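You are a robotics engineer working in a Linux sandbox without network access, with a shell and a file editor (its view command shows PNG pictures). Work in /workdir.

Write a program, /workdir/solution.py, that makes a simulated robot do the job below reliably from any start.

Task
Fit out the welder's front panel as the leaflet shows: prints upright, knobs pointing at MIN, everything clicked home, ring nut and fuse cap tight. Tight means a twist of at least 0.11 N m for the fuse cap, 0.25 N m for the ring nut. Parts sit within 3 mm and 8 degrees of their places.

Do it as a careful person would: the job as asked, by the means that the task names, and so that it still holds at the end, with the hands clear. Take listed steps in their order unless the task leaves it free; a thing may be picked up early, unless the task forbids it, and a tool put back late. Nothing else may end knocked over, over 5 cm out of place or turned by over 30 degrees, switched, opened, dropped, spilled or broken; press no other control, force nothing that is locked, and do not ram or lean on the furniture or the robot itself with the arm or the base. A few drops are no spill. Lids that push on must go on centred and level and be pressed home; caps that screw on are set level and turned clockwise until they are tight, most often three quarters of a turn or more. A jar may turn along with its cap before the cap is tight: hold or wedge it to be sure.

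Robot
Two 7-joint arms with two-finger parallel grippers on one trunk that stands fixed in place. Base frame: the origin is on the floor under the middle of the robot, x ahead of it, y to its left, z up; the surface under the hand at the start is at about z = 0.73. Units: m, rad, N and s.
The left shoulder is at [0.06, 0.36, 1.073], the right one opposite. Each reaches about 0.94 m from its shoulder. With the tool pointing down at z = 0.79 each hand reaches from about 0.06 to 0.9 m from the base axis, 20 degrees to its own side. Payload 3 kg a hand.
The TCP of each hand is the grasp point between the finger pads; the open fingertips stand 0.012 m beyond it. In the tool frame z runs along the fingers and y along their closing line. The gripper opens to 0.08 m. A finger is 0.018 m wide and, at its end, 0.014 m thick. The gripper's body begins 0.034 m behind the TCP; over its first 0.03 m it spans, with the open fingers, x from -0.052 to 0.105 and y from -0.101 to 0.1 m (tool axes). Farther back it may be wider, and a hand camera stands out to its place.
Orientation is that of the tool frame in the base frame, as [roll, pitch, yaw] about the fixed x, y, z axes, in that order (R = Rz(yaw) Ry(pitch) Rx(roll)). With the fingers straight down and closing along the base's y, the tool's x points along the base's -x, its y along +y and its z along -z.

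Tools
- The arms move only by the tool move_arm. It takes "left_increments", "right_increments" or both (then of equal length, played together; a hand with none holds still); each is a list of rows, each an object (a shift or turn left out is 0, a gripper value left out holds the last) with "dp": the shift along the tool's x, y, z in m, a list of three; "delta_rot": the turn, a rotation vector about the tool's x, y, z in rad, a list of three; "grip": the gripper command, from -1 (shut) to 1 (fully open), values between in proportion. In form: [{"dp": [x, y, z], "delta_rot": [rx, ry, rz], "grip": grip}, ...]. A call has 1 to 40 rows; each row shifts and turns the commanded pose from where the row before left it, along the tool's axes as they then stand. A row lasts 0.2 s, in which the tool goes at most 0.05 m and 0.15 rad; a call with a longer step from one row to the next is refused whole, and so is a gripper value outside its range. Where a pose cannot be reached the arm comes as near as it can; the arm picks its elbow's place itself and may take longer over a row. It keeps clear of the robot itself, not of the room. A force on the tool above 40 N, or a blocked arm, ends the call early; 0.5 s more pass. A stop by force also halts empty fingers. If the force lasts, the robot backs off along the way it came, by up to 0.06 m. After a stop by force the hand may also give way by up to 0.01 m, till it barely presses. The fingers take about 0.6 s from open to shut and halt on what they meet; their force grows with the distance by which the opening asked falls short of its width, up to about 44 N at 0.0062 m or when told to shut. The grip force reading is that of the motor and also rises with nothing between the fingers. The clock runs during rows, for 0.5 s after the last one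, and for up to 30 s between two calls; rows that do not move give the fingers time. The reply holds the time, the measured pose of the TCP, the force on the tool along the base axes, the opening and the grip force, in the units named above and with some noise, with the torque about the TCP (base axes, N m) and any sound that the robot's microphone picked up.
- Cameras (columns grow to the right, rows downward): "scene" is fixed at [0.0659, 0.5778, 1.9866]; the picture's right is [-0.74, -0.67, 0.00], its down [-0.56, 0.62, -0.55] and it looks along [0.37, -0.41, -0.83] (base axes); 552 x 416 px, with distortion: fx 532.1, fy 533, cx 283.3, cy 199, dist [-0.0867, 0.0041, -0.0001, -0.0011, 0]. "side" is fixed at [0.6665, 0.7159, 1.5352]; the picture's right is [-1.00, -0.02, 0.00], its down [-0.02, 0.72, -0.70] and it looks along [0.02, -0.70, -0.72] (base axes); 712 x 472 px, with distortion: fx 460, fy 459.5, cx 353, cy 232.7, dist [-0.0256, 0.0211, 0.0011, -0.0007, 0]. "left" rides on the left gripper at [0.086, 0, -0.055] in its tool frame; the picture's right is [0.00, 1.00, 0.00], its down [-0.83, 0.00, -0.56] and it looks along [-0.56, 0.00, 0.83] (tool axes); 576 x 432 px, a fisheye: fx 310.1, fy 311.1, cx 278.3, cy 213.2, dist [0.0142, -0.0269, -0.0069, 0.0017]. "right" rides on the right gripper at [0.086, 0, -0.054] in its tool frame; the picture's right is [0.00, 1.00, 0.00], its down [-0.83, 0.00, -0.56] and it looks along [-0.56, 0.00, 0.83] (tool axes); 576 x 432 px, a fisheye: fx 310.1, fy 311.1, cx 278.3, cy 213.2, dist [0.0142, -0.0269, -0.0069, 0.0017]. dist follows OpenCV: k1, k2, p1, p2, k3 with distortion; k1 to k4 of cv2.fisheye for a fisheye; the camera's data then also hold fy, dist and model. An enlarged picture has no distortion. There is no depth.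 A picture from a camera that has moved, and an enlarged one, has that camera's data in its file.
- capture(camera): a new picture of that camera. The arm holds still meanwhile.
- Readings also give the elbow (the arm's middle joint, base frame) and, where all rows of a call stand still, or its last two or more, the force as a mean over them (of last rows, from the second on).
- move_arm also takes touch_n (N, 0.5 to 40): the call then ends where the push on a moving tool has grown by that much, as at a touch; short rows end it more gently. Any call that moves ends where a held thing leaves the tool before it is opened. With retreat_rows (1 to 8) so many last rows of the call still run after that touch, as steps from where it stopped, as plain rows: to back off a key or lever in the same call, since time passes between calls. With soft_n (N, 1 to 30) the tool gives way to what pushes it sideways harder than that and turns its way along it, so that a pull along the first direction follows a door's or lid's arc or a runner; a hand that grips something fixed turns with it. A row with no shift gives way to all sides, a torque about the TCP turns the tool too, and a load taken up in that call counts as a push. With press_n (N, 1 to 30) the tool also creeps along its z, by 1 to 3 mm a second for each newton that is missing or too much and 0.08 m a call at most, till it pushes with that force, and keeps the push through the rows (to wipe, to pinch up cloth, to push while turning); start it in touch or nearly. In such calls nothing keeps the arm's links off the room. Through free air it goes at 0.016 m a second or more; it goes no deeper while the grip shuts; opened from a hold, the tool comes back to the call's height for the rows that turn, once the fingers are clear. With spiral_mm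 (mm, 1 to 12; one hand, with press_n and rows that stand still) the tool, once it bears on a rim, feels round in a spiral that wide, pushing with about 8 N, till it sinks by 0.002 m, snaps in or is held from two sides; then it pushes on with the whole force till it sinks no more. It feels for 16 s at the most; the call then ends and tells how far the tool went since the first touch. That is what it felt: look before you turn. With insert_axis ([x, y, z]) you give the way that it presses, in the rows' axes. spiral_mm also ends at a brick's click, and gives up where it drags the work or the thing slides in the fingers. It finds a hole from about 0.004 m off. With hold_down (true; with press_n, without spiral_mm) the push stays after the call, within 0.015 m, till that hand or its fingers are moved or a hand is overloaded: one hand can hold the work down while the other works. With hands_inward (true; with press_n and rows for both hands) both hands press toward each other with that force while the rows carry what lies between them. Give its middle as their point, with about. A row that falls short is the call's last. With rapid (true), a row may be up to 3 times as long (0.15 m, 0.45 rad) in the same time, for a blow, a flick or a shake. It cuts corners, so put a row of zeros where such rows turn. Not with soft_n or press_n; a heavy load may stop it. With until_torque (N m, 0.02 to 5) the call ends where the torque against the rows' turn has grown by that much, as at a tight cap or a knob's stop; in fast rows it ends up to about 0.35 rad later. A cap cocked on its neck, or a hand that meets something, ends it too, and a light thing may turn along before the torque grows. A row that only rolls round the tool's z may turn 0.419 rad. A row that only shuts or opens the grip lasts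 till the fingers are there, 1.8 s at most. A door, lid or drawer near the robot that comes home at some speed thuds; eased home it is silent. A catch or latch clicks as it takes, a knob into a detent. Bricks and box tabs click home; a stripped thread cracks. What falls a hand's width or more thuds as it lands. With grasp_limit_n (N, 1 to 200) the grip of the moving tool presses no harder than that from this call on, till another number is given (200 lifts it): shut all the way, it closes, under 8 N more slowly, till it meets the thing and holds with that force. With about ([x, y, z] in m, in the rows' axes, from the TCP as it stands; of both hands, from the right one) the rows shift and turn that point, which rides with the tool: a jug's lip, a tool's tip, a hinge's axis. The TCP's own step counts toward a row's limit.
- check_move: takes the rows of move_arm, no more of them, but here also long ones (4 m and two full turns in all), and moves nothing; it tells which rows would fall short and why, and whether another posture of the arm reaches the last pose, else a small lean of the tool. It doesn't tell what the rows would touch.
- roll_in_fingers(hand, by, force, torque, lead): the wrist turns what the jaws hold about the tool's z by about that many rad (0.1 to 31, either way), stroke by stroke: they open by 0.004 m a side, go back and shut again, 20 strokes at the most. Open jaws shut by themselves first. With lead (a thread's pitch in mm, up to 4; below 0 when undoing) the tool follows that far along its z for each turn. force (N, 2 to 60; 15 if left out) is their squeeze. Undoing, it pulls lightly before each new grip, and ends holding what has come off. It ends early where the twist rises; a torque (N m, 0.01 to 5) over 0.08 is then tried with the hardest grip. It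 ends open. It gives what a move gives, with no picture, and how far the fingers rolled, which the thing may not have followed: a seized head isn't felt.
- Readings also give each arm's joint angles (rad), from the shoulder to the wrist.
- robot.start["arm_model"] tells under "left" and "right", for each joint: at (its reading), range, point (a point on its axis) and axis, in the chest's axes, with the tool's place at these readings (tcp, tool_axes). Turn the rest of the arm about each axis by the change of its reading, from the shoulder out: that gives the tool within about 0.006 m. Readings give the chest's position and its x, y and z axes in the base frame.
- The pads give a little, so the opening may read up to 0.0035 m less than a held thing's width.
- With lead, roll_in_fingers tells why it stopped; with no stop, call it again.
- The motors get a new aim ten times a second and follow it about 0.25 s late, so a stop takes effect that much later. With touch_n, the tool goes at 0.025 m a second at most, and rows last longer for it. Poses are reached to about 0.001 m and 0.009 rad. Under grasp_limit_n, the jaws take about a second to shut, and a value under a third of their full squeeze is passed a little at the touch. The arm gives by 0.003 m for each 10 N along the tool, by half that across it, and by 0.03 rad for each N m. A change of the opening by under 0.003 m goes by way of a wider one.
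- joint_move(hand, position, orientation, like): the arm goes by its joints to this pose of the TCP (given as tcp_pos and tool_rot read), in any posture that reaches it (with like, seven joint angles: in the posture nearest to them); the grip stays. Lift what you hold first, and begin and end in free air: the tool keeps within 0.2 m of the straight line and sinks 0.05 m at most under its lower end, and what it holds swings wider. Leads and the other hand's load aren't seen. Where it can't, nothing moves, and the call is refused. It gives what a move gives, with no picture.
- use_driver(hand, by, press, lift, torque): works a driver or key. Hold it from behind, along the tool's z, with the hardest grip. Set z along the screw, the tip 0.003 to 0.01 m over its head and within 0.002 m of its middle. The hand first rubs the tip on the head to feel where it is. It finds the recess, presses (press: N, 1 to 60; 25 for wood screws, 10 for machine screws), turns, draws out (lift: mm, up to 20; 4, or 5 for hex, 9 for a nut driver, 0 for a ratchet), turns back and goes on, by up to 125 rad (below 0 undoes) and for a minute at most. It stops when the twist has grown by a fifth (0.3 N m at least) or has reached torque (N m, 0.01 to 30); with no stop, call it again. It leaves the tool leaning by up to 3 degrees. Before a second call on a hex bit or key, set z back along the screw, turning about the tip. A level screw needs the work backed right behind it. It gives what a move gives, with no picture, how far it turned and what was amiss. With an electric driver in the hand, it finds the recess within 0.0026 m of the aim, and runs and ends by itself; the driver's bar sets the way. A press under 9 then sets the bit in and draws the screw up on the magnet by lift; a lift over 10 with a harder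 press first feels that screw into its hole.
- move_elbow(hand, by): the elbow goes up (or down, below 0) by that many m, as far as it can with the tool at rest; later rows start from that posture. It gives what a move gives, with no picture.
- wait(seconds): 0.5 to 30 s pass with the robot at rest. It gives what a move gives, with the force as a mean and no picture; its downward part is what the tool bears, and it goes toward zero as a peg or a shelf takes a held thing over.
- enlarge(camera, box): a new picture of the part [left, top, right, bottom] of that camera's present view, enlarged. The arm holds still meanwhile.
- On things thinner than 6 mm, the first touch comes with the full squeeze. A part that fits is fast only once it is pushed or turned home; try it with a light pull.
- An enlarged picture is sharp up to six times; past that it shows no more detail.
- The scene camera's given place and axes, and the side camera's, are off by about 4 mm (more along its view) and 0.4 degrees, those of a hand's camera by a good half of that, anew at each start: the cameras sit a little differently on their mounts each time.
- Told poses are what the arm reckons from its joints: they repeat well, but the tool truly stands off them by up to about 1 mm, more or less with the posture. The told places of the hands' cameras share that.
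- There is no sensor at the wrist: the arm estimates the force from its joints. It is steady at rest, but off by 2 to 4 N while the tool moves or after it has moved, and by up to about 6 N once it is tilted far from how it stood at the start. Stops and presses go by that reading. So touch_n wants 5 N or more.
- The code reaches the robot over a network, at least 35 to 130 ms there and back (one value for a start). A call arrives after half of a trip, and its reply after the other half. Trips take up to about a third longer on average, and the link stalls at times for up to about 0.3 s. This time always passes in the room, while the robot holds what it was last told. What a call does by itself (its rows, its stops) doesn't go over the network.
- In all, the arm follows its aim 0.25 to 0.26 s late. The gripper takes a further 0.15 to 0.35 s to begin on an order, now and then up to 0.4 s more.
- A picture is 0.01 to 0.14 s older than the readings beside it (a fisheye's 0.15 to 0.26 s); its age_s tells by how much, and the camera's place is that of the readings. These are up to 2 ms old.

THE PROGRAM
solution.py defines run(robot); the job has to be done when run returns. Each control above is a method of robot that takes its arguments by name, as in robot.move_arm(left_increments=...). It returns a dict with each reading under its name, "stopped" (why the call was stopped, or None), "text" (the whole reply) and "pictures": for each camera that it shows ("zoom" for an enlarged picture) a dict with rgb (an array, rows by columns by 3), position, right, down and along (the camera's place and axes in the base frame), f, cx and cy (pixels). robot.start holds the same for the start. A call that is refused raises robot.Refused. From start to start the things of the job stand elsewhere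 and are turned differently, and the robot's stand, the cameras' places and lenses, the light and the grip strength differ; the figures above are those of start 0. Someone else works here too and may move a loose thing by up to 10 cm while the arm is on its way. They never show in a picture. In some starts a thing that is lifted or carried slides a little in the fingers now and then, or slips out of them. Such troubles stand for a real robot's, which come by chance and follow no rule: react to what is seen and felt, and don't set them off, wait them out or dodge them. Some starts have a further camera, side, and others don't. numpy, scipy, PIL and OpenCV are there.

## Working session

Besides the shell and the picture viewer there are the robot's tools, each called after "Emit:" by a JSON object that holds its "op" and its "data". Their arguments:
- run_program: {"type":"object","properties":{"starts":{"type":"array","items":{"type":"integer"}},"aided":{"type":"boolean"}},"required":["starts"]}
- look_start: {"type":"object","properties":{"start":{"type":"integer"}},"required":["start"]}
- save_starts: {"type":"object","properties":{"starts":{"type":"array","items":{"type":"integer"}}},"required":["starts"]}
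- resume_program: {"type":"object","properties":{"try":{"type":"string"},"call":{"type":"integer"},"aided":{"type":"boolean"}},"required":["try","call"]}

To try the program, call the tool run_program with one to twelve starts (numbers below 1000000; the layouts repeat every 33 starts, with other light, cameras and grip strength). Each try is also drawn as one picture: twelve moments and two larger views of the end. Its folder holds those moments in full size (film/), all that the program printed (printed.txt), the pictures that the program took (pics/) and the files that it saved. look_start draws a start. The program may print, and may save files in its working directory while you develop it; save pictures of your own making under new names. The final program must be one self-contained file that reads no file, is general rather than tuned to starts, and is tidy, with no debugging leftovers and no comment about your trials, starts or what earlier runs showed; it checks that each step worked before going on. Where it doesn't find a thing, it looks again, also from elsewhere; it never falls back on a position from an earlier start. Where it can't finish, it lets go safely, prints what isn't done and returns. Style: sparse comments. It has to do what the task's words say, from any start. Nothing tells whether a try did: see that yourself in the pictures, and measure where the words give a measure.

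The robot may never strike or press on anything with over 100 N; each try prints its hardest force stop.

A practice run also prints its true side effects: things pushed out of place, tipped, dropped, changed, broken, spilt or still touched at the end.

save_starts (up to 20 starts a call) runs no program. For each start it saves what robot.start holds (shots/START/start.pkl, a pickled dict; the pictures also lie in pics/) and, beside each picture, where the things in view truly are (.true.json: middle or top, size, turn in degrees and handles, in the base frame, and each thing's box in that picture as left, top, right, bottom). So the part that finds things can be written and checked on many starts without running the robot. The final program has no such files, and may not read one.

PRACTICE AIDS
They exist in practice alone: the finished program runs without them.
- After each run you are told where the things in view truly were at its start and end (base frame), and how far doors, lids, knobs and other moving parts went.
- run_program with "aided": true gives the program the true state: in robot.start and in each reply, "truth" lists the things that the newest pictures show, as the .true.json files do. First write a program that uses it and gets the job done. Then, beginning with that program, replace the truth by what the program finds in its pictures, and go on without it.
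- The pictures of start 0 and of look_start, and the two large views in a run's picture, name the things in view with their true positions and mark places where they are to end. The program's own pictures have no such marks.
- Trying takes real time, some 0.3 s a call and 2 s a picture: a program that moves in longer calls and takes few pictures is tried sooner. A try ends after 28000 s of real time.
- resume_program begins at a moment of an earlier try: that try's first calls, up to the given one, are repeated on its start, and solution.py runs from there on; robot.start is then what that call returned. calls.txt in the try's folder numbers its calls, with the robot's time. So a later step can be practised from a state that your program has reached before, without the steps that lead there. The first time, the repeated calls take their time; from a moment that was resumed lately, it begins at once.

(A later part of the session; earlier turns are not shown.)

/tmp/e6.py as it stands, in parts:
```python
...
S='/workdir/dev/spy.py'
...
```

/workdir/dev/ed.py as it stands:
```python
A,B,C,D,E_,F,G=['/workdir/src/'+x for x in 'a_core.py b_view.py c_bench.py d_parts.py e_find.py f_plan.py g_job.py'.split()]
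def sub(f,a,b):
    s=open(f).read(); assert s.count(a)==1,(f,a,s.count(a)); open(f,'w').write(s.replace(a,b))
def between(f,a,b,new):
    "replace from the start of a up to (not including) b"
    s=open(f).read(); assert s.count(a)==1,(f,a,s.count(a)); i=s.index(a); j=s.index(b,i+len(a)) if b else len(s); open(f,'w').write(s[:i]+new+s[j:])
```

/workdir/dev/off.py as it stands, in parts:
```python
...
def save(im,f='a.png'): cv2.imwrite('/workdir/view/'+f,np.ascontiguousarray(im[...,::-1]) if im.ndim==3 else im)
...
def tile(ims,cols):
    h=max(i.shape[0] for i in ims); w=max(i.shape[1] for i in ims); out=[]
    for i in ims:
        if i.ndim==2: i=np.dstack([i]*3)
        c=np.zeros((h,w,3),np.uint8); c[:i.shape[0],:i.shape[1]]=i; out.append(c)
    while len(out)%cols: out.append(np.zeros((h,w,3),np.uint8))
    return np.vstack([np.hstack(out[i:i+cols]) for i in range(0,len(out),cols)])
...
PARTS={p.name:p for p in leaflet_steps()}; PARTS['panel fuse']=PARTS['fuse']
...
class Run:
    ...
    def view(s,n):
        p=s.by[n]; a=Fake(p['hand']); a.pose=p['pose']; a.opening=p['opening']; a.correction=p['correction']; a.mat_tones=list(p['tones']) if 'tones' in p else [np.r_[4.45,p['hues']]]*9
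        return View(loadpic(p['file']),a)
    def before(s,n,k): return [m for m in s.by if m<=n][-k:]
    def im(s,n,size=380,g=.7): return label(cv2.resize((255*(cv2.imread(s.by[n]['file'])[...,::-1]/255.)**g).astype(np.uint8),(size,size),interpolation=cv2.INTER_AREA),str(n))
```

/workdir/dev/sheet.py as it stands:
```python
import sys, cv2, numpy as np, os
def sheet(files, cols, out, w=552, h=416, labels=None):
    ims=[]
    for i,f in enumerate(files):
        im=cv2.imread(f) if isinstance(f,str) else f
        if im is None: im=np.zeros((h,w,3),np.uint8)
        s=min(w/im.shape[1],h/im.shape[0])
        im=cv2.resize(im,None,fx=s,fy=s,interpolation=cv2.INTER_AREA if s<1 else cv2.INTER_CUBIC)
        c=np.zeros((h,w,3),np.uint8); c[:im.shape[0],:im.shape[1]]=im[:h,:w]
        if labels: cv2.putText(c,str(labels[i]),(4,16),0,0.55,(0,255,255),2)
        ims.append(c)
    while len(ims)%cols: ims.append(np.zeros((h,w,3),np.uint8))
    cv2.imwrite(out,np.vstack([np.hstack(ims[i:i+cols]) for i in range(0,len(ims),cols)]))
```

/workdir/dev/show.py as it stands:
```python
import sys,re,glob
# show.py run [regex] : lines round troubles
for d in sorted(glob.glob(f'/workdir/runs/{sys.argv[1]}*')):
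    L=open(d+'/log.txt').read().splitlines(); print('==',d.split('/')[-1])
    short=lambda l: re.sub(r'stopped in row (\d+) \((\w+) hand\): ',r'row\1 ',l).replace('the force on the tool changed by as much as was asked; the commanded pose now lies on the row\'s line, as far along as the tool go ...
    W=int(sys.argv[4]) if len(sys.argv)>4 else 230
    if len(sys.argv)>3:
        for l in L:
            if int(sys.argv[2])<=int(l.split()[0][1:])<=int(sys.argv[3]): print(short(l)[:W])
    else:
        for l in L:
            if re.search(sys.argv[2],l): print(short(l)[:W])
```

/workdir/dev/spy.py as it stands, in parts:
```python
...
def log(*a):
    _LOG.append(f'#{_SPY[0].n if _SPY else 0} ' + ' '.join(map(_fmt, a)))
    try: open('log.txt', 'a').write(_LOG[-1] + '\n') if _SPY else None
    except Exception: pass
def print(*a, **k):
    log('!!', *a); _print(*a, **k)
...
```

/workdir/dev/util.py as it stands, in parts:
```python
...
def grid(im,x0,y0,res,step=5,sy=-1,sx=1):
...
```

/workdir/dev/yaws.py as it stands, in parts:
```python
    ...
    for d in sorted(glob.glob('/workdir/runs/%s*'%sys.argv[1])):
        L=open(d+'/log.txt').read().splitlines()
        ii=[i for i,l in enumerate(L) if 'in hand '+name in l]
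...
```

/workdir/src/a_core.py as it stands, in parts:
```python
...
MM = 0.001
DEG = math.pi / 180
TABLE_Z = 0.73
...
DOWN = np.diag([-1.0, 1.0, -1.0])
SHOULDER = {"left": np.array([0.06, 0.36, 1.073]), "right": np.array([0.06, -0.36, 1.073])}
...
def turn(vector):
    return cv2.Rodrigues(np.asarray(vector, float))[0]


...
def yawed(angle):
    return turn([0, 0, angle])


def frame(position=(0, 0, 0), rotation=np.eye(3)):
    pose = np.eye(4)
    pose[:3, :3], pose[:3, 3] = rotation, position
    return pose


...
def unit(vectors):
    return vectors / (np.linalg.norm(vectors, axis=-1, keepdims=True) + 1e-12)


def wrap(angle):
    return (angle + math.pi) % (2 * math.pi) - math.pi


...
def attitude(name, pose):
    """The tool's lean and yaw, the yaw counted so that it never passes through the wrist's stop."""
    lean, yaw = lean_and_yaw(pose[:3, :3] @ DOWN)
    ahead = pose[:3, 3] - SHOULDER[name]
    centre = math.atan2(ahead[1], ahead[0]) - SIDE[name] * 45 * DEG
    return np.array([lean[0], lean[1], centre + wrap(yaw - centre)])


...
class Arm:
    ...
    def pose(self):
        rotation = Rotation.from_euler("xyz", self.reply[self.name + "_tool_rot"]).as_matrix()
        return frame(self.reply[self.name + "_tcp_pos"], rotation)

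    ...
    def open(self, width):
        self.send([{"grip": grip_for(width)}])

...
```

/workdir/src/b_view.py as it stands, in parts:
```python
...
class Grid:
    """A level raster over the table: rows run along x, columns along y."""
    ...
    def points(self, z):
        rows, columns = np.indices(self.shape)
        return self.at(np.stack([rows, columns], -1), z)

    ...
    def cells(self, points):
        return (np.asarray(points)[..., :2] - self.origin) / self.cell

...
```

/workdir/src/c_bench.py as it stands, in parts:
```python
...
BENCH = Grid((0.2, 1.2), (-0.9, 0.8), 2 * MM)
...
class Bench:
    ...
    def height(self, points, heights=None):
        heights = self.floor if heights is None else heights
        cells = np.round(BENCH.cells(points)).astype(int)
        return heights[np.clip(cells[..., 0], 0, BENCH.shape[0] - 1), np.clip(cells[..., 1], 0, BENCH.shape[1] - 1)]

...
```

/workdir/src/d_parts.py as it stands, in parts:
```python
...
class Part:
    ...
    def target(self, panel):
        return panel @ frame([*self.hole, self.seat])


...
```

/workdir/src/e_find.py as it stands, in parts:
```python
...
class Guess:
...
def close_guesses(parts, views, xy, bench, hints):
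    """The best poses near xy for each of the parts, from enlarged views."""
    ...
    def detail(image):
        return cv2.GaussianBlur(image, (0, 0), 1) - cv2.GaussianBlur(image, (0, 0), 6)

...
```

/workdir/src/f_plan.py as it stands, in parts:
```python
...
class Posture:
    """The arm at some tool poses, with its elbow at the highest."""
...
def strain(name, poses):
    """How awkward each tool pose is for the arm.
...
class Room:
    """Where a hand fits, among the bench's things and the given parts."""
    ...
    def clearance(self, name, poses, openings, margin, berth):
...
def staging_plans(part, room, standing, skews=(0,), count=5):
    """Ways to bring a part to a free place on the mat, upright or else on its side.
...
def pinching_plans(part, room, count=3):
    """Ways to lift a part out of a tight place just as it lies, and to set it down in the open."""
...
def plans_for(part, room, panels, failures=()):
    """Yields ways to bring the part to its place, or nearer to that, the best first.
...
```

View /workdir/runs/023_start125/film.png

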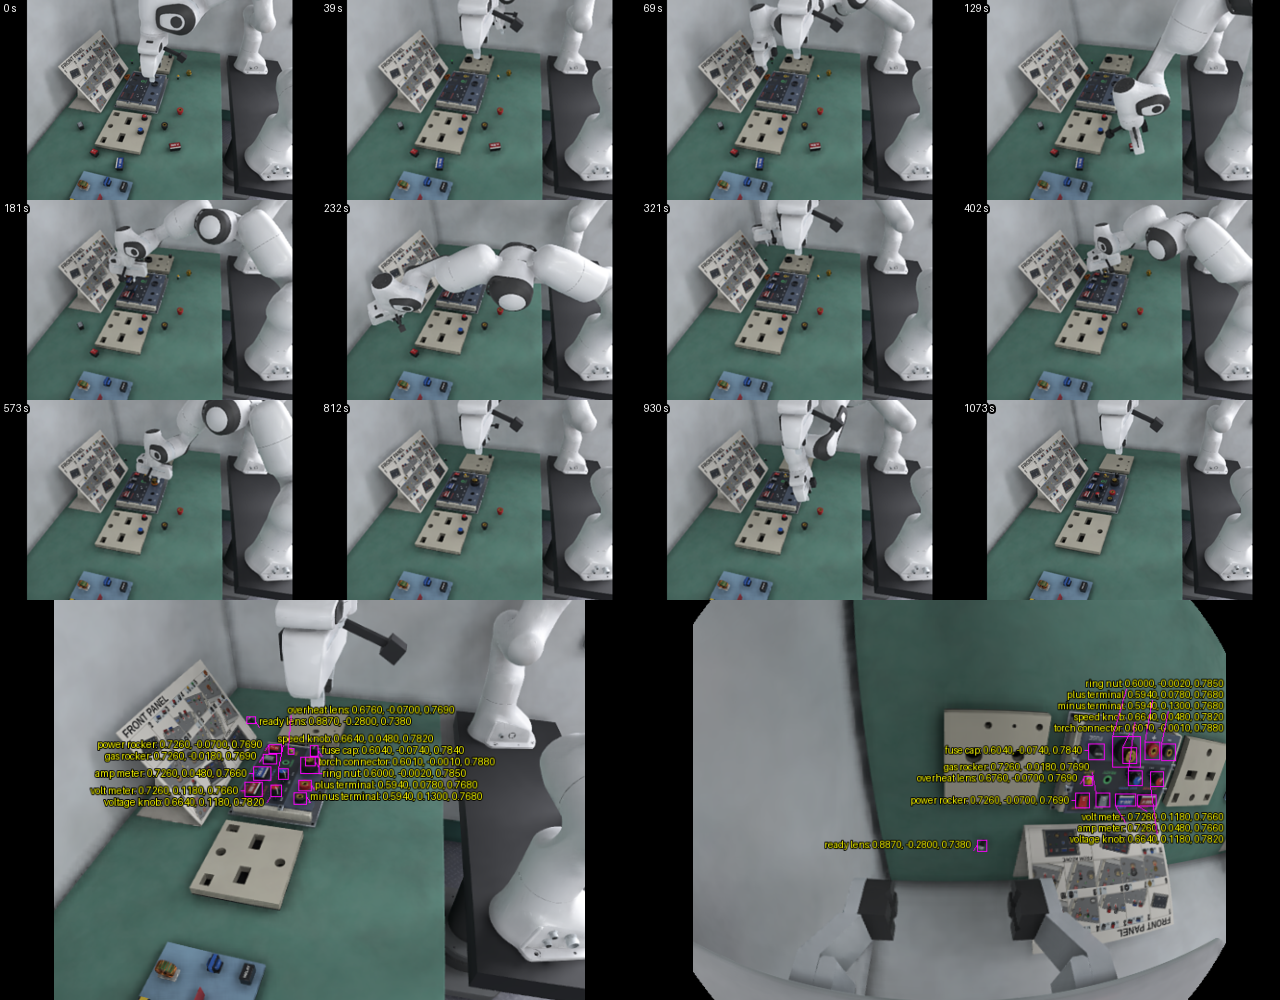

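```bash
cd /workdir && for r in 101 104 110 118 105 122 123 99; do python3 dev/show.py 023_start$r '!!|blocked|force on|thud|pop' | cut -c1-190; done; python3 dev/show.py 023_start126 254 281 170;  python3 dev/show.py 023_start128 275 296 170
```

```text
== 023_start101
#99 !! the amp meter has moved
#200 blocked [0.1 0.7 -1.5] None
#201 !! the fingers do not get to the power rocker
#321   . move_arm None row6 touch [[0.65, -0.102, 0.8]]
#349   . move_arm None row6 touch [[0.65, -0.102, 0.818]]
#369   . move_arm None row4 touch [[0.424, 0.003, 0.765]]
#439   . move_arm None row5 touch [[0.655, -0.173, 0.802]]
#571 !! the panel is fitted out
== 023_start104
#79 blocked [0.9858 -0.5225 1.102] None
#80 !! the fingers do not get to the volt meter
#199   . move_arm None row6 touch [[0.454, 0.002, 0.758]]
#304   . move_arm None row5 touch [[0.594, -0.204, 0.801]]
#331   . move_arm None row6 touch [[0.594, -0.201, 0.819]]
#349   . move_arm None row4 touch [[0.45, -0, 0.764]]
#414   . move_arm None row5 touch [[0.604, -0.272, 0.802]]
#536   . move_arm None row5 touch [[0.45, -0.002, 0.755]]
#594 !! the panel is fitted out
== 023_start110
#77   . move_arm None row5 touch [[0.415, 0.008, 0.755]]
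#141   . move_arm None row17 the arm was blocked (forearm on something outside) [[0.49, -0.15, 1.058]]
#280   . move_arm None row6 touch [[0.6, -0.003, 0.8]]
#309   . move_arm None row5 touch [[0.601, -0.005, 0.818]]
#318   . move_arm None row18 the arm was blocked (forearm on something outside) [[0.742, -0.301, 0.873]]
#325   . move_arm None row7 touch [[0.71, -0.26, 0.777]]
#325 blocked [0.1 -0.1 10.0] row7 touch
#326 !! the fingers do not get to the ring nut
#331   . move_arm None row16 the arm was blocked [[0.722, -0.301, 0.866]]
#386   . move_arm None row6 touch [[0.605, -0.075, 0.802]]
#486   . move_arm None row5 touch [[0.45, 0, 0.75]]
#540 !! the panel is fitted out
== 023_start118
#319   . move_arm None row3 touch [[0.65, -0.202, 0.815]]
#320 !! the insulating bush is not seated
#343   . move_arm None row6 touch [[0.651, -0.202, 0.8]]
#368   . move_arm None row5 touch [[0.65, -0.201, 0.818]]
#431   . move_arm None row6 touch [[0.654, -0.273, 0.802]]
#529 blocked [0.0 1.4 -0.7] None
#530 !! the fingers do not get to the voltage knob
#603 !! the panel is fitted out
== 023_start105
#75   . move_arm None row6 touch [[0.404, 0.011, 0.754]]
#291   . move_arm None row6 touch [[0.601, -0.102, 0.8]]
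#318   . move_arm None row5 touch [[0.601, -0.102, 0.818]]
#330 !! the ring nut has moved
#348   . move_arm None row5 touch [[0.379, -0, 0.758]]
#419   . move_arm None row6 touch [[0.604, -0.174, 0.802]]
#599 !! the panel is fitted out
== 023_start122
#77   . move_arm None row6 touch [[0.388, 0.06, 0.754]]
#257   . move_arm None row5 touch [[0.601, -0.052, 0.8]]
#265 !! the torch connector has moved
#304   . move_arm None row5 touch [[0.601, -0.052, 0.818]]
#324   . move_arm None row4 touch [[0.45, 0, 0.766]]
#391   . move_arm None row5 touch [[0.605, -0.124, 0.802]]
#490   . move_arm None row5 touch [[0.38, 0.012, 0.75]]
#513   . move_arm None row5 touch [[0.381, -0, 0.76]]
#572 !! the panel is fitted out
== 023_start123
#118   . move_arm None row21 the arm was blocked (forearm on something outside) [[0.501, -0.246, 1.132]]
#221 !! the overheat lens has moved
#242   . move_arm None row22 the arm was blocked [[0.492, -0.34, 1.164]]
#333   . move_arm None row6 touch [[0.645, -0.058, 0.801]]
#377   . move_arm None row6 touch [[0.65, -0.051, 0.818]]
#398   . move_arm None row5 touch [[0.448, 0, 0.758]]
#469   . move_arm None row5 touch [[0.653, -0.124, 0.802]]
#596 !! the panel is fitted out
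== 023_start99
#108   . move_arm None row6 touch [[0.385, -0, 0.755]]
#286   . move_arm None row5 touch [[0.6, -0.101, 0.8]]
#312   . move_arm None row5 touch [[0.6, -0.102, 0.818]]
#332   . move_arm None row5 touch [[0.379, -0, 0.761]]
#397   . move_arm None row5 touch [[0.604, -0.174, 0.802]]
#527 !! the panel is fitted out
== 023_start126
#256 inspect insulating bush right 2 [insulating bush:65/65/w1322 e0.2,-1.0,z-4.0 T0/19]
#257 plan insulating bush right final 0.4 pitch 0 at [0.0 0.0 28.0] w 38 open 50 rel 50 goal [0.6003 -0.1018 0.7656] tilt 0
#259 last look 67/67/w498 e0.2,-1.0,z-4.0 T0/19 bare 0.00 there 0.70 alone [0.8 1.9 0.0]
#265 grip 38.4 of 38.0 [-0.5, 0.1, -0.7]
#270 in hand insulating bush [[-0.4 1.4 4.8], tilt, 19, yaw, 161]
#275 insert [-1.0 -3.3 3.0]  None 38.2 [0.8, -0.1, -0.7]
#279   . move_arm None row4 touch [[0.6, -0.101, 0.814]]
#279 top 14.2 [1.3, 2.2, -0.6]
#280 !! the insulating bush is not seated
== 023_start128
#280 grip 25.5 of 25.5 [-0.8, 1.4, -0.3]
#285 in hand torch connector [[0.0416 0.0354 -0.6006], tilt, 2, yaw, -90]
#289 insert [-2.6 -1.2 0.2]  None 25.5 [-0.4, 0, 6.5]
#293   . move_arm None row6 touch [[0.602, -0.102, 0.818]]
#293 top 0.2 [-1.5, 0.6, -0.3]
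#295 turn 7 -83
#295 !! the torch connector is not straight
```

```bash
cd /workdir && export OMP_NUM_THREADS=1 && cat src/e_find.py | sed -n 1,400p | grep -n "def print_turn" -A 32; cat > /tmp/t9.py <<'EOF'
exec(open('/workdir/dev/off.py').read())
R=Run('023_start131'); S=Run('023_start126')
save(tile([R.im(523,330),R.im(547,330),R.im(598,330),S.im(524,330),S.im(548,330),S.im(572,330)],3))
EOF
rm -f view/a.png; python3 /tmp/t9.py
```

```text
292:def print_turn(shape, pose, views):
293-    """How far the print on top of an upright round part is turned from the pose."""
294-    marks = [(name, points * MM) for name, points in shape.parts[-1][2]
295-             if name in ("white", "ink", "black") and not np.ptp(points[:, 2])]
296-    grid, angles = Grid((-0.018, 0.018), (-0.018, 0.018), 0.2 * MM), np.arange(-45, 46) * DEG
297-    points = grid.points(marks[0][1][0, 2])
298-
299-    def detail(image):
300-        return cv2.GaussianBlur(image, (0, 0), 1) - cv2.GaussianBlur(image, (0, 0), 6)
301-
302-    images, scores = [], []
303-    for view in views:
304-        logs = np.log(view.rgb + np.float32(10))
305-        image, seen = view.resample(-logs.max(2) if marks[0][0] == "black" else logs.min(2), apply(pose, points))
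306-        images.append(detail(image) * seen)
307-    for angle in angles:
308-        drawn = np.zeros(grid.shape, np.float32)
309-        for _, outline in marks:
310-            grid.fill(drawn, outline @ yawed(angle).T, 1)
311-        drawn = (detail(drawn) * (np.linalg.norm(points[..., :2], axis=-1) < 10.5 * MM))[30:-30, 30:-30]
312-        scores.append(sum(cv2.matchTemplate(image, drawn, cv2.TM_CCORR).max() for image in images)
313-                      / np.square(drawn).sum())
314-    return angles[ndimage.gaussian_filter1d(scores, 2, mode="nearest").argmax()]
```

View /workdir/view/a.png

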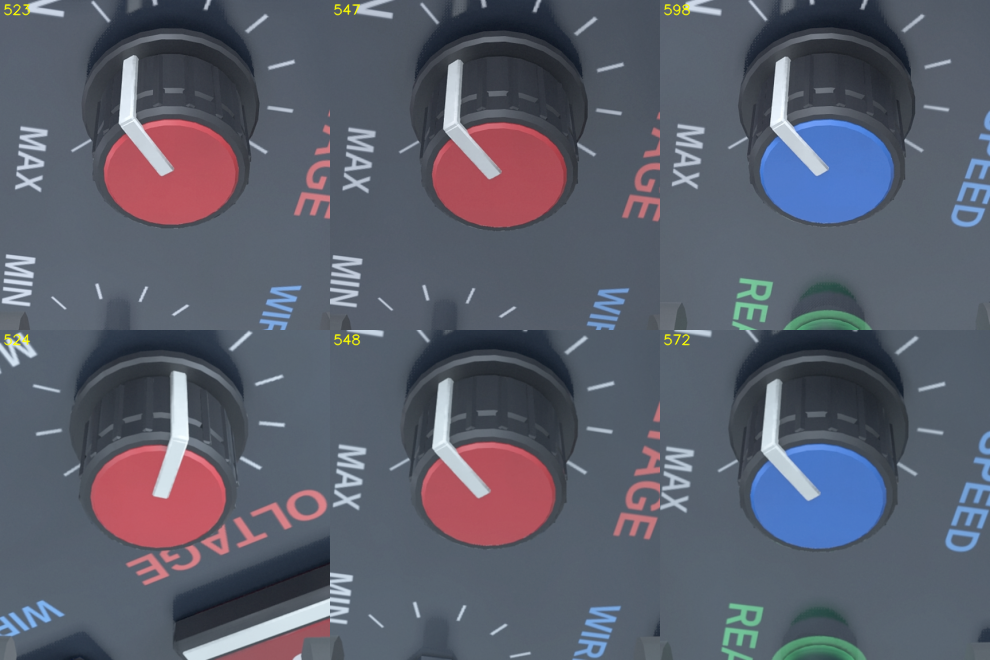

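```bash
cd /workdir && export OMP_NUM_THREADS=1 && cat > /tmp/t10.py <<'EOF'
exec(open('/workdir/dev/off.py').read())
import inspect as I, re
src=open('/workdir/src/e_find.py').read(); src=src[src.index('def print_turn'):]
def variant(half,crop):
    g=dict(globals()); exec(src.replace('0.018',str(half)).replace('30:-30',f'{crop}:-{crop}'),g); return g['print_turn']
V=[variant(.018,30),variant(.0145,12),variant(.0135,8)]
rng=np.random.default_rng(0); E={}
for d in sorted(glob.glob('/workdir/runs/023_*')):
    R=Run(d.split('/')[-1]); name=None
    for l in open(d+'/log.txt'):
        w=l.split(); n=int(w[0][1:])
        if w[1]=='plan': name=' '.join(w[2:4])
        if w[1] in('turn','turned') and n in R.by and name in R.by[n]['truth']:
            t=R.by[n]['truth'][name]; part=PARTS[name]
            if t['tilt']>3: continue
            v=R.view(n); off=rng.uniform(-15,15)
            if w[1]=='turn': pose=part.target(R.panel); true=wrap((t['yaw']+90)*DEG)/DEG
            else: pose=frame(np.array(t['centre'])-part.shape.middle+np.r_[rng.normal(0,.0007,2),0],yawed((t['yaw']-off)*DEG)); true=off
            E.setdefault((w[1],name.split()[-1]),[]).append([f(part.shape,pose,[v])/DEG-true for f in V])
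for k,e in E.items():
    e=np.array(e); print(k,len(e),'rms',np.sqrt((e**2).mean(0)),'max',np.abs(e).max(0))
EOF
timeout 550 python3 /tmp/t10.py
```

```text
('turned', 'connector') 14 rms [0.242 0.297 6.229] max [ 0.364  0.708 23.292]
('turn', 'connector') 13 rms [ 0.277  0.277 12.032] max [ 1.  1. 42.]
('turned', 'cap') 12 rms [0.622 0.514 2.167] max [1.239 1.049 7.224]
('turned', 'knob') 27 rms [9.655 0.962 2.558] max [38.666  2.613 10.613]
('turn', 'knob') 27 rms [11.237  0.923  0.943] max [33.  2.  2.]
```

```bash
cd /workdir && cat src/e_find.py | sed -n 1,290p
```

```text
# ---------------------------------------------------------------- finding the parts

LOOK_MARGIN = 0.022


def standing_out(views, bench, region):
    """For each cell, how surely something stands there on the mat, a board or the panel."""
    ground = BENCH.points(0)[..., :2]
    reached = np.min([np.linalg.norm(ground - SHOULDER[name][:2], axis=-1) for name in HANDS], 0) < 0.95
    cells = np.argwhere(region & reached & (np.abs(ground[..., 1]) < 0.68) & bench.inside & ~bench.taken)
    where = tuple(cells.T)
    cluttered = grown(bench.foreign, 6 * MM) | grown(bench.jig, 3 * MM) & grown(~bench.panel, 8 * MM)
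    kinds = np.where(cluttered, 2, bench.panel)[where]
    sure = np.zeros(BENCH.shape, np.float32)
    levels = np.array([9, 17, 25]) * MM
    total, weights = np.zeros((3, len(cells))), np.full((3, len(cells)), 0.1)
    for view in views:
        mat = likeness(view.tones, MAT, 0.12)
        board = likeness(view.tones, BOARD, 0.06) * (view.tones[..., 0] > -0.3)
        panel = np.maximum(likeness(view.tones, PANEL_FACE, 0.2), likeness(view.tones, (0, *NEUTRAL), 0.2))
        odd = 1 - np.minimum(2 * np.dstack([np.maximum(mat, board), panel]), 1)
        odd = np.dstack([odd[..., 0], np.maximum(odd[..., 1], view.changed), view.changed])
        for i, level in enumerate(levels):
            points = BENCH.at(cells, level)
            points[:, 2] += bench.floor[where]
            rays = view.position - points
            steep = rays[:, 2] / np.linalg.norm(rays, axis=1)
            near = np.flatnonzero(steep > 0.65)
            columns, rows = np.round(view.project(points[near])).astype(int).T
            inside = (columns >= 0) & (columns < odd.shape[1]) & (rows >= 0) & (rows < odd.shape[0])
            near, rows, columns = near[inside], rows[inside], columns[inside]
            weight = steep[near] ** 4 * view.valid[rows, columns] * bench.in_sight(points[near], view.position)
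            total[i, near] += weight * odd[rows, columns, kinds[near]]
            weights[i, near] += weight
    sure[where] = (total / weights).max(0)
    return sure


def sites_of(sure):
    """The middles of the things that stand out, the largest first."""
    solid_cells = opened(ndimage.binary_fill_holes(sure > 0.62), 6 * MM)
    depth = cv2.GaussianBlur(cv2.distanceTransform(np.uint8(solid_cells), cv2.DIST_L2, 5), (0, 0), 1)
    peaks = np.argwhere((depth == cv2.dilate(depth, disc_kernel(18 * MM))) & (depth > 1.0))
    sites = []
    for cell in sorted(peaks, key=lambda c: -depth[tuple(c)]):
        if all(np.linalg.norm(cell - other) > 1.2 * depth[tuple(other)] + 4 for other in sites):
            sites.append(cell)
    return [BENCH.at(cell, 0)[:2] for cell in sites[:45]]


def best_views(views, point, bench, count):
    """Views that show the point well, from different sides."""
    ring = point + disc(0.03, 0, 8)
    worth = {}
    for view in views:
        ray = view.position - point
        shown = (view.resample(view.valid, ring[None])[1][0] & bench.in_sight(ring, view.position)).mean()
        if shown > 0.3:
            worth[view] = shown * ray[2] ** 2 / np.linalg.norm(ray) ** 4
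    chosen = []
    while worth and len(chosen) < count:
        chosen.append(max(worth, key=worth.get))
        del worth[chosen[-1]]
    return chosen


def is_pocket(views, xy):
    """Whether the dark patch there has one outline on a board's top from all sides."""
    points = Grid((xy[0] - 0.032, xy[0] + 0.032), (xy[1] - 0.032, xy[1] + 0.032), MM).points(BOARD_Z)
    blobs = []
    for view in views:
        level, seen = view.resample(view.tones[..., 0], points)
        labels, _ = ndimage.label((level < 0.15) & seen)
        middle = labels[24:40, 24:40]
        blobs.append(labels == np.bincount(middle[middle > 0], minlength=2)[1:].argmax() + 1)
    common = np.all(blobs, 0).sum()
    return len(views) > 2 and 0.5 * np.any(blobs, 0).sum() < common < 1800


class Guess:
    """A part in a pose, and how well some views bear that out."""

    def __init__(self, part, shape, pose, patches=None):
        self.part, self.shape, self.pose = part, shape, pose
        self.middle = apply(pose, shape.middle)
        self.views, self.credit = None, 8 if part.shape is FUSE else 1
        self.score, self.agreement, self.colour = 400, 0.6, 0.6
        if patches:
            self.score, self.agreement = total_score(patches, shape, pose), agreement(patches, shape, pose)
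            score, area = np.mean([patch.colour_score(shape, pose) for patch in patches], 0)
            self.colour = (score + 4) / (area + 12)
        self.coloured = shape.colour not in ("black", "grey", "steel") and self.colour > 0.5
        self.upright = tilt_of(pose) < 0.01

    @property
    def worth(self):
        colour = max(self.colour, 0.3 if self.views else 0.01)
        return max(self.score, 1) * max(self.agreement, 0.01) * colour * self.credit * (1.5 if self.upright else 1)

    def overlaps(self, other):
        return np.linalg.norm((self.middle - other.middle)[:2]) < 0.42 * (self.shape.radius + other.shape.radius)


def shows_colour(patches, shape, span=0.022):
    """Whether there is any of the shape's most telling material near the patches' middle."""
    half, span = patches[0].half, round(span / patches[0].cell)
    middle = slice(half - span, half + span)
    return max(np.maximum(p.evidence(shape.colour)[middle, middle], 0).sum() for p in patches) > 15


def upright_guesses(part, patches, xy, bench, fine=(1.5 * MM,), span=10 * MM):
    guesses = []
    around = bench.height(xy + disc(0.02, 0, 8)[:, :2])
    for floor in (TABLE_Z, BOARD_Z, PANEL_Z):
        if np.abs(around - floor).min() > 8 * MM:
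            continue
        for shape in {part.shape, part.head} if floor == BOARD_Z else [part.shape]:
            pose = best_spin(patches, shape, search(patches, shape, xy, floor, False, span)[0])
            if agreement(patches, shape, pose) > 0.1:
                pose = refine(patches, shape, pose, freedoms_of(shape, pose, True), fine)
                guesses.append(Guess(part, shape, pose, patches))
    return guesses


def lying_guesses(part, patches, xy, bench, tries=1, fine=(2 * MM,), span=10 * MM):
    shape, floor = part.shape, float(np.percentile(bench.height(xy + disc(0.012, 0, 7)[:, :2]), 30))
    starts = []
    for pose in search(patches, shape, xy, floor, True, span):
        if len(starts) < tries and all(np.trace(pose[:3, :3].T @ other[:3, :3]) < 2.5 for other in starts):
            starts.append(pose)
    return [free_guess(part, patches, pose, fine) for pose in starts]


def propped(guess, bench):
    """Whether anything next to the part could hold it up aslant."""
    lowest = apply(guess.pose, guess.shape.hull)[:, 2].min()
    ring = guess.middle + np.vstack([disc(2 * guess.shape.radius * share, 0) for share in (0.5, 0.85, 1.2)])
    return bench.height(ring).max() > lowest + 3.5 * MM or np.ptp(bench.height(ring[:20])) > 3 * MM


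def can_rest(guess, bench):
    """Whether a pose that is not upright is one in which a part can lie."""
    tilt = tilt_of(guess.pose) / DEG
    return tilt > 6 and (60 < tilt < 120 or tilt > 168 or propped(guess, bench))


def free_guess(part, patches, pose, fine):
    shape = part.shape

    def sunk(trial):
        return 3 * (max(TABLE_Z - apply(trial, shape.hull)[:, 2].min(), 0) / MM) ** 2

    for step in fine:
        pose = best_spin(patches, shape, pose)
        pose = refine(patches, shape, pose, freedoms_of(shape, pose, False), [step], sunk)
    return Guess(part, shape, pose, patches)


def share_out(guesses):
    """One guess for each part, no two in one place, that explain the most together."""
    places = []
    for guess in sorted((g for g in guesses if g.agreement > 0.15), key=lambda g: -g.worth):
        place = next((place for first, place in places if guess.overlaps(first)), None)
        if place is None:
            places.append((guess, place := {}))
        place.setdefault(guess.part, guess)
    parts = list(dict.fromkeys(part for _, place in places for part in place))
    gains = [[math.log1p(place[part].worth / 5) if part in place else 0 for _, place in places] for part in parts]
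    pairs = zip(*linear_sum_assignment(np.reshape(gains, (len(parts), len(places))), maximize=True))
    return {parts[i]: places[j][1][parts[i]] for i, j in pairs if parts[i] in places[j][1]}


def guess_places(parts, views, bench, region):
    """Guesses where the parts are, from wide views."""
    sites, guesses = [], []
    for xy in sites_of(standing_out(views, bench, region)):
        point = np.r_[xy, bench.height(xy) + 14 * MM]
        best = best_views(views, point, bench, 4)
        if best:
            patches = [Patch(view, frame(point), 0.055, 1.25 * MM, bench) for view in best]
            pocket = bench.height(xy, bench.boards) and is_pocket(best, xy)
            guesses += [guess for part in parts if shows_colour(patches, part.shape)
                        for guess in upright_guesses(part, patches, xy, bench) if guess.coloured or not pocket]
            sites += [] if pocket else [(xy, patches)]
    sure = [guess for guess in share_out(guesses).values() if guess.agreement > 0.4 and guess.colour > 0.5]
    sites = [site for site in sites
             if not any(g.coloured and np.linalg.norm(g.middle[:2] - site[0]) < g.shape.radius for g in sure)]
    for part in [part for part in parts if part not in [guess.part for guess in sure]]:
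        for coloured in (True, False):
            found = [guess for xy, patches in sites if shows_colour(patches, part.shape) == coloured
                     for guess in lying_guesses(part, patches, xy, bench) if tilt_of(guess.pose) > 6 * DEG]
            guesses += found
            if any(guess.agreement > 0.5 and guess.coloured for guess in found):
                break
    return guesses


def fine_patches(parts, views, point, bench):
    radii = [part.shape.radius for part in parts]
    cell = 0.25 * MM if min(radii) < 0.0165 else 0.45 * MM
    return [Patch(view, frame(point), max(radii) + LOOK_MARGIN, cell, bench) for view in views]


def fuse_guesses(part, views, xy, bench, loose):
    """The likeliest places round xy of a fuse that stands in a board's hole, or else is loose."""
    rotations = [np.eye(3)] + [yawed(a * DEG) @ turn([90 * DEG, 0, 0]) for a in range(0, 180, 10)] * loose
    shape, guesses = FUSE if loose else FUSE_IN_HOLE, []
    for floor in (TABLE_Z, BOARD_Z, PANEL_Z) if loose else (BOARD_Z,):
        plane = frame(np.r_[xy, floor + (3 if loose else 6) * MM])
        patches = [Patch(view, plane, 0.135, 0.4 * MM, bench if loose else None) for view in views]
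        span = patches[0].half - 55
        places = np.dstack(np.indices((2 * span + 1,) * 2)[::-1] - span) * patches[0].cell + xy
        poses = [resting(shape, rotation, xy, floor) for rotation in rotations]
        scores = np.array([sum(patch.scores_around(shape, pose, span) for patch in patches) for pose in poses])
        scores[:, np.abs(bench.height(places) - floor) > 8 * MM] = -np.inf
        if not loose:
            bare = [cv2.blur(likeness(p.tones, BOARD, 0.12) * (p.tones[..., 0] > 0), (55, 55)) for p in patches]
            scores[:, np.median(bare, 0)[55:-55, 55:-55] < 0.5] = -np.inf
        for _ in range(2 if loose else 3):
            which, row, column = np.unravel_index(scores.argmax(), scores.shape)
            if np.isfinite(scores[which, row, column]):
                pose = shifted(poses[which], np.r_[places[row, column] - xy, 0])
                fine = fine_patches([part], views, apply(pose, shape.middle), bench)
                guesses.append(free_guess(part, fine, pose, [MM]) if which else upright_guess(part, shape, fine, pose))
            scores[:, np.linalg.norm(places - places[row, column], axis=-1) < 0.018] = -np.inf
    return guesses


def in_place_guess(part, patches, bench):
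    """The best pose of the part on its way into its own place."""
    shape, target = FUSE_IN_HOLDER if part.shape is FUSE else part.head, part.target(bench.pose)
    poses = [best_spin(patches, shape, raised(target, height)) for height in np.linspace(0, part.entry - part.seat, 6)]
    pose = max(poses, key=lambda pose: total_score(patches, shape, pose))
    pose = refine(patches, shape, pose, [np.eye(6)[2], *freedoms_of(shape, pose, True)], [1.5 * MM, 0.6 * MM],
                  lambda trial: 20 * max(np.abs(trial - pose)[:3, 3].max() / MM - 3, 0) ** 2)
    return Guess(part, shape, pose, patches)


def close_guesses(parts, views, xy, bench, hints):
    """The best poses near xy for each of the parts, from enlarged views."""
    plane = frame(np.r_[xy, np.median(bench.height(xy + disc(0.012, 0, 7)[:, :2])) + 14 * MM])
    reach = max(part.shape.radius for part in parts) + LOOK_MARGIN + 0.01
    cell = 0.4 * MM if parts[0].shape is FUSE else MM
    coarse = [Patch(view, plane, reach, cell, bench) for view in views]
    fine = fine_patches(parts, views, plane[:3, 3], bench)
    guesses = [leaning_instead(upright_guess(part, rough.shape, fine, rough.pose), fine, bench)
               for part in parts for rough in upright_guesses(part, coarse, xy, bench)]
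    guesses += [in_place_guess(part, fine, bench) for part in parts
                if np.linalg.norm(part.target(bench.pose)[:2, 3] - xy) < 0.015]
    best = max(guesses, key=lambda guess: guess.score, default=None)
    if not (best and min(best.agreement, best.colour) > 0.55 and (best.coloured or best.shape is FUSE_IN_HOLE)):
        for part in parts:
            rough = lying_guesses(part, coarse, xy, bench, 4)
            rough += [free_guess(part, coarse, pose, [2 * MM]) for pose in hints.get(part, [])]
            rough.sort(key=lambda guess: -guess.score * (1 if can_rest(guess, bench) else 0.8))
            found = [free_guess(part, fine, guess.pose, (1.5 * MM, 0.6 * MM)) for guess in rough[:2]]
            guesses += [guess for guess in found if tilt_of(guess.pose) > 6 * DEG]
    guesses = [guess for guess in guesses if guess.agreement > (0.16 if guess.coloured else 0.3)
               and np.linalg.norm(guess.middle[:2] - xy) < 0.025]
    for guess in guesses:
        guess.views = views
        guess.credit *= 3 * (guess.score / max(other.score for other in guesses)) ** 6
        guess.credit *= 1 if guess.upright or can_rest(guess, bench) else 0.5
        if "ink" in guess.shape.materials:
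            score, area = np.mean([patch.ink_score(guess.shape, guess.pose) for patch in fine], 0)
            guess.credit *= np.clip((score + 2) / (area + 2), 0.25, 1)
    return guesses


def upright_guess(part, shape, patches, pose):
    pose = best_spin(patches, shape, pose)
    return Guess(part, shape, refine(patches, shape, pose, freedoms_of(shape, pose, True), [0.7 * MM]), patches)


def leaning_instead(guess, patches, bench):
    """The guess, or a better one in which the part leans or hangs on an edge next to it."""
    shape = guess.shape
    if shape is not guess.part.shape or not propped(guess, bench):
        return guess
    others = [free_guess(guess.part, patches, raised(guess.pose, lift), (2 * MM, 0.7 * MM)) for lift in (0, 6 * MM)]
    other = max(others, key=lambda other: other.score)
    if tilt_of(other.pose) < 6 * DEG:
        if other.middle[2] - guess.middle[2] < 3 * MM:
            return guess
        pose = frame(other.middle - shape.middle, yawed(lean_and_yaw(other.pose[:3, :3])[1]))
        other = upright_guess(guess.part, shape, patches, pose)
    return other if other.score > 1.04 * guess.score else guess
```

```bash
cd /workdir && export OMP_NUM_THREADS=1 && sed -i 's/^V=.*/V=[variant(.015,15),variant(.016,20),variant(.016,20,13),variant(.016,20,12),variant(.015,15,12.5)]/; s/def variant(half,crop):/def variant(half,crop,m=99):/; s/exec(src.replace/exec(src.replace("detail(image) * seen",f"detail(image) * seen * (np.linalg.norm(points[..., :2], axis=-1) < {m} * MM)").replace/' /tmp/t10.py && timeout 550 python3 /tmp/t10.py
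```

```text
('turned', 'connector') 14 rms [0.242 0.242 0.242 0.242 0.242] max [0.364 0.364 0.364 0.364 0.364]
('turn', 'connector') 13 rms [0.277 0.277 0.277 0.277 0.277] max [1. 1. 1. 1. 1.]
('turned', 'cap') 12 rms [0.622 0.622 0.622 0.622 0.622] max [1.239 1.239 1.239 1.239 1.239]
('turned', 'knob') 27 rms [0.787 0.827 0.787 0.787 0.744] max [1.481 1.481 1.481 1.481 1.481]
('turn', 'knob') 27 rms [0.72 0.72 0.72 0.72 0.72] max [1. 1. 1. 1. 1.]
```

```bash
cd /workdir && export OMP_NUM_THREADS=1 && cat > /tmp/t11.py <<'EOF'
exec(open('/workdir/dev/off.py').read())
R=Run('023_start125'); name='ready lens'
views=[R.view(m) for m in R.before(188,3)]; T=R.by[R.before(188,1)[0]]['truth']; part=PARTS[name]
g=max(close_guesses([part],views,np.array(T[name]['centre'][:2])+.002,R.B,{}),key=lambda g:g.worth); part.pose=g.pose
print(part.pose)
room=Room(R.B,[])
for p in itertools.islice(plans_for(part,room,R.panels),5): gp=part.pose@p.grip; print(p.hand,p.cost,gp[:3,3],attitude(p.hand,gp)/DEG)
im=np.clip((R.B.floor-TABLE_Z)/0.25,0,1)**.5*255; im=np.dstack([im]*3).astype(np.uint8)
c=np.round(BENCH.cells(part.middle)).astype(int) if hasattr(BENCH,'cells') else None
print(BENCH.shape,BENCH.cell,c)
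for y in np.arange(-.34,-.14,.02): print(f'{y:.2f}',np.round((R.B.height(np.array([[x,y] for x in np.arange(.78,1.02,.015)]))-TABLE_Z)*1000).astype(int))
save(tile([R.im(n,330) for n in R.before(188,3)]+[R.im(n,330) for n in R.before(182,3)],3))
EOF
rm -f view/a.png; python3 /tmp/t11.py
```

```text
[[ 0.416 -0.168  0.894  0.874]
 [ 0.908  0.118 -0.401 -0.275]
 [-0.038  0.979  0.202  0.736]
 [ 0.     0.     0.     1.   ]]
(500, 850) 0.002 [344 310]
-0.34 [0 0 0 0 0 0 0 0 0 0 0 0 0 0 0 0]
-0.32 [0 0 0 0 0 0 0 0 0 0 0 0 0 0 0 0]
-0.30 [0 0 0 0 0 0 0 0 0 0 0 0 0 0 0 0]
-0.28 [0 0 0 0 0 0 0 0 0 0 0 0 0 0 0 0]
-0.26 [0 0 0 0 0 0 0 0 0 0 0 0 0 0 0 0]
-0.24 [0 0 0 0 0 0 0 0 0 0 0 0 0 0 0 0]
-0.22 [0 0 0 0 0 0 0 0 0 0 0 0 0 0 0 0]
-0.20 [0 0 0 0 0 0 0 0 0 0 0 0 0 0 0 0]
-0.18 [  0   0   0   0  30  78 120 162 210 258 275 275 275 275 275 275]
-0.16 [  0   0   0   0  30  78 120 162 210 258 275 275 275 275 275 275]
```

View /workdir/view/a.png

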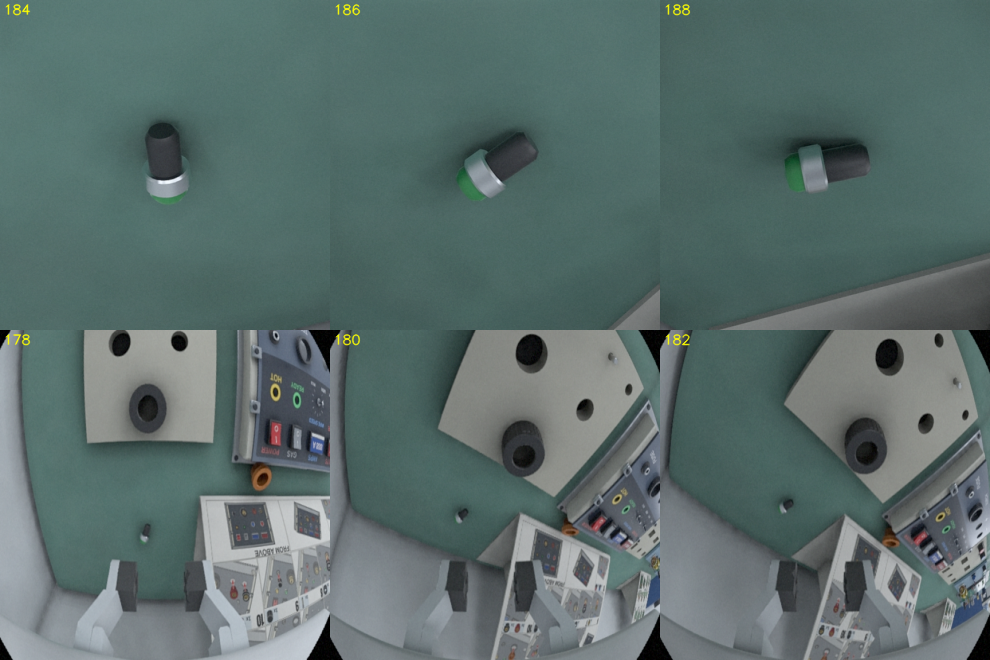

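```bash
cd /workdir && export OMP_NUM_THREADS=1 && cat > /tmp/e2.py <<'EOF'
exec(open('/workdir/dev/ed.py').read())
sub(E_, "Grid((-0.018, 0.018), (-0.018, 0.018), 0.2 * MM)", "Grid((-0.015, 0.015), (-0.015, 0.015), 0.2 * MM)")
sub(E_, "[30:-30, 30:-30]", "[15:-15, 15:-15]")
sub(E_, "points = grid.points(marks[0][1][0, 2])\n", "points = grid.points(marks[0][1][0, 2])\n    radii = np.linalg.norm(points[..., :2], axis=-1)\n")
sub(E_, "detail(image) * seen)", "detail(image) * seen * (radii < 12.5 * MM))")
sub(E_, "(np.linalg.norm(points[..., :2], axis=-1) < 10.5 * MM)", "(radii < 10.5 * MM)")
EOF
python3 /tmp/e2.py; cat > /tmp/t11.py <<'EOF'
exec(open('/workdir/dev/off.py').read())
R=Run('023_start125'); part=PARTS['ready lens']
part.pose=np.array([[ 0.416,-0.168,0.894,0.874],[0.908,0.118,-0.401,-0.275],[-0.038,0.979,0.202,0.736],[0,0,0,1]]); u,_,v=np.linalg.svd(part.pose[:3,:3]); part.pose[:3,:3]=u@v
room=Room(R.B,[])
hinge=unit(np.cross(part.middle - SHOULDER['right'], (0, 0, 1)))
for lean in (0,15,20,25,30,35,40):
  for yaw in (-24,156):
    p=frame(part.middle+(0,0,.008),turn(hinge*lean*DEG)@yawed(yaw*DEG)@DOWN)[None]; a=Posture('right',p)
    print(lean,yaw,p[0,:3,2],a.spare,a.bend,a.roll/DEG,a.yaw/DEG,strain('right',p),room.clearance('right',p,.03,0,0))
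print(pinching_plans(part,room), staging_plans(part,room,True), staging_plans(part,room,False))
EOF
python3 /tmp/t11.py
```

```text
0 -24 [ 0.  0. -1.] [-0.039] [0.987] [-74.453] [-74.453] [inf] [-0.159]
0 156 [ 0.  0. -1.] [-0.039] [0.987] [105.547] [105.547] [inf] [-0.159]
15 -24 [ 0.258  0.025 -0.966] [0.006] [0.804] [-74.453] [-74.453] [0.541] [-0.124]
15 156 [ 0.258  0.025 -0.966] [0.006] [0.804] [105.547] [105.547] [0.702] [-0.124]
20 -24 [ 0.34   0.033 -0.94 ] [0.017] [0.686] [-74.453] [-74.453] [0.04] [-0.117]
20 156 [ 0.34   0.033 -0.94 ] [0.017] [0.686] [105.547] [105.547] [0.201] [-0.117]
25 -24 [ 0.421  0.04  -0.906] [0.027] [0.563] [-74.453] [-74.453] [0.023] [-0.105]
25 156 [ 0.421  0.04  -0.906] [0.027] [0.563] [105.547] [105.547] [0.184] [-0.105]
30 -24 [ 0.498  0.048 -0.866] [0.035] [0.438] [-74.453] [-74.453] [0.026] [-0.092]
30 156 [ 0.498  0.048 -0.866] [0.035] [0.438] [105.547] [105.547] [0.187] [-0.092]
35 -24 [ 0.571  0.055 -0.819] [0.041] [0.312] [-74.453] [-74.453] [0.489] [-0.08]
35 156 [ 0.571  0.055 -0.819] [0.041] [0.312] [105.547] [105.547] [0.65] [-0.08]
40 -24 [ 0.64   0.061 -0.766] [0.045] [0.188] [-74.453] [-74.453] [1.709] [-0.074]
40 156 [ 0.64   0.061 -0.766] [0.045] [0.188] [105.547] [105.547] [1.87] [-0.074]
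[<__main__.Plan object at 0x7f77f119ec40>, <__main__.Plan object at 0x7f77f1c57d10>] [] []
```

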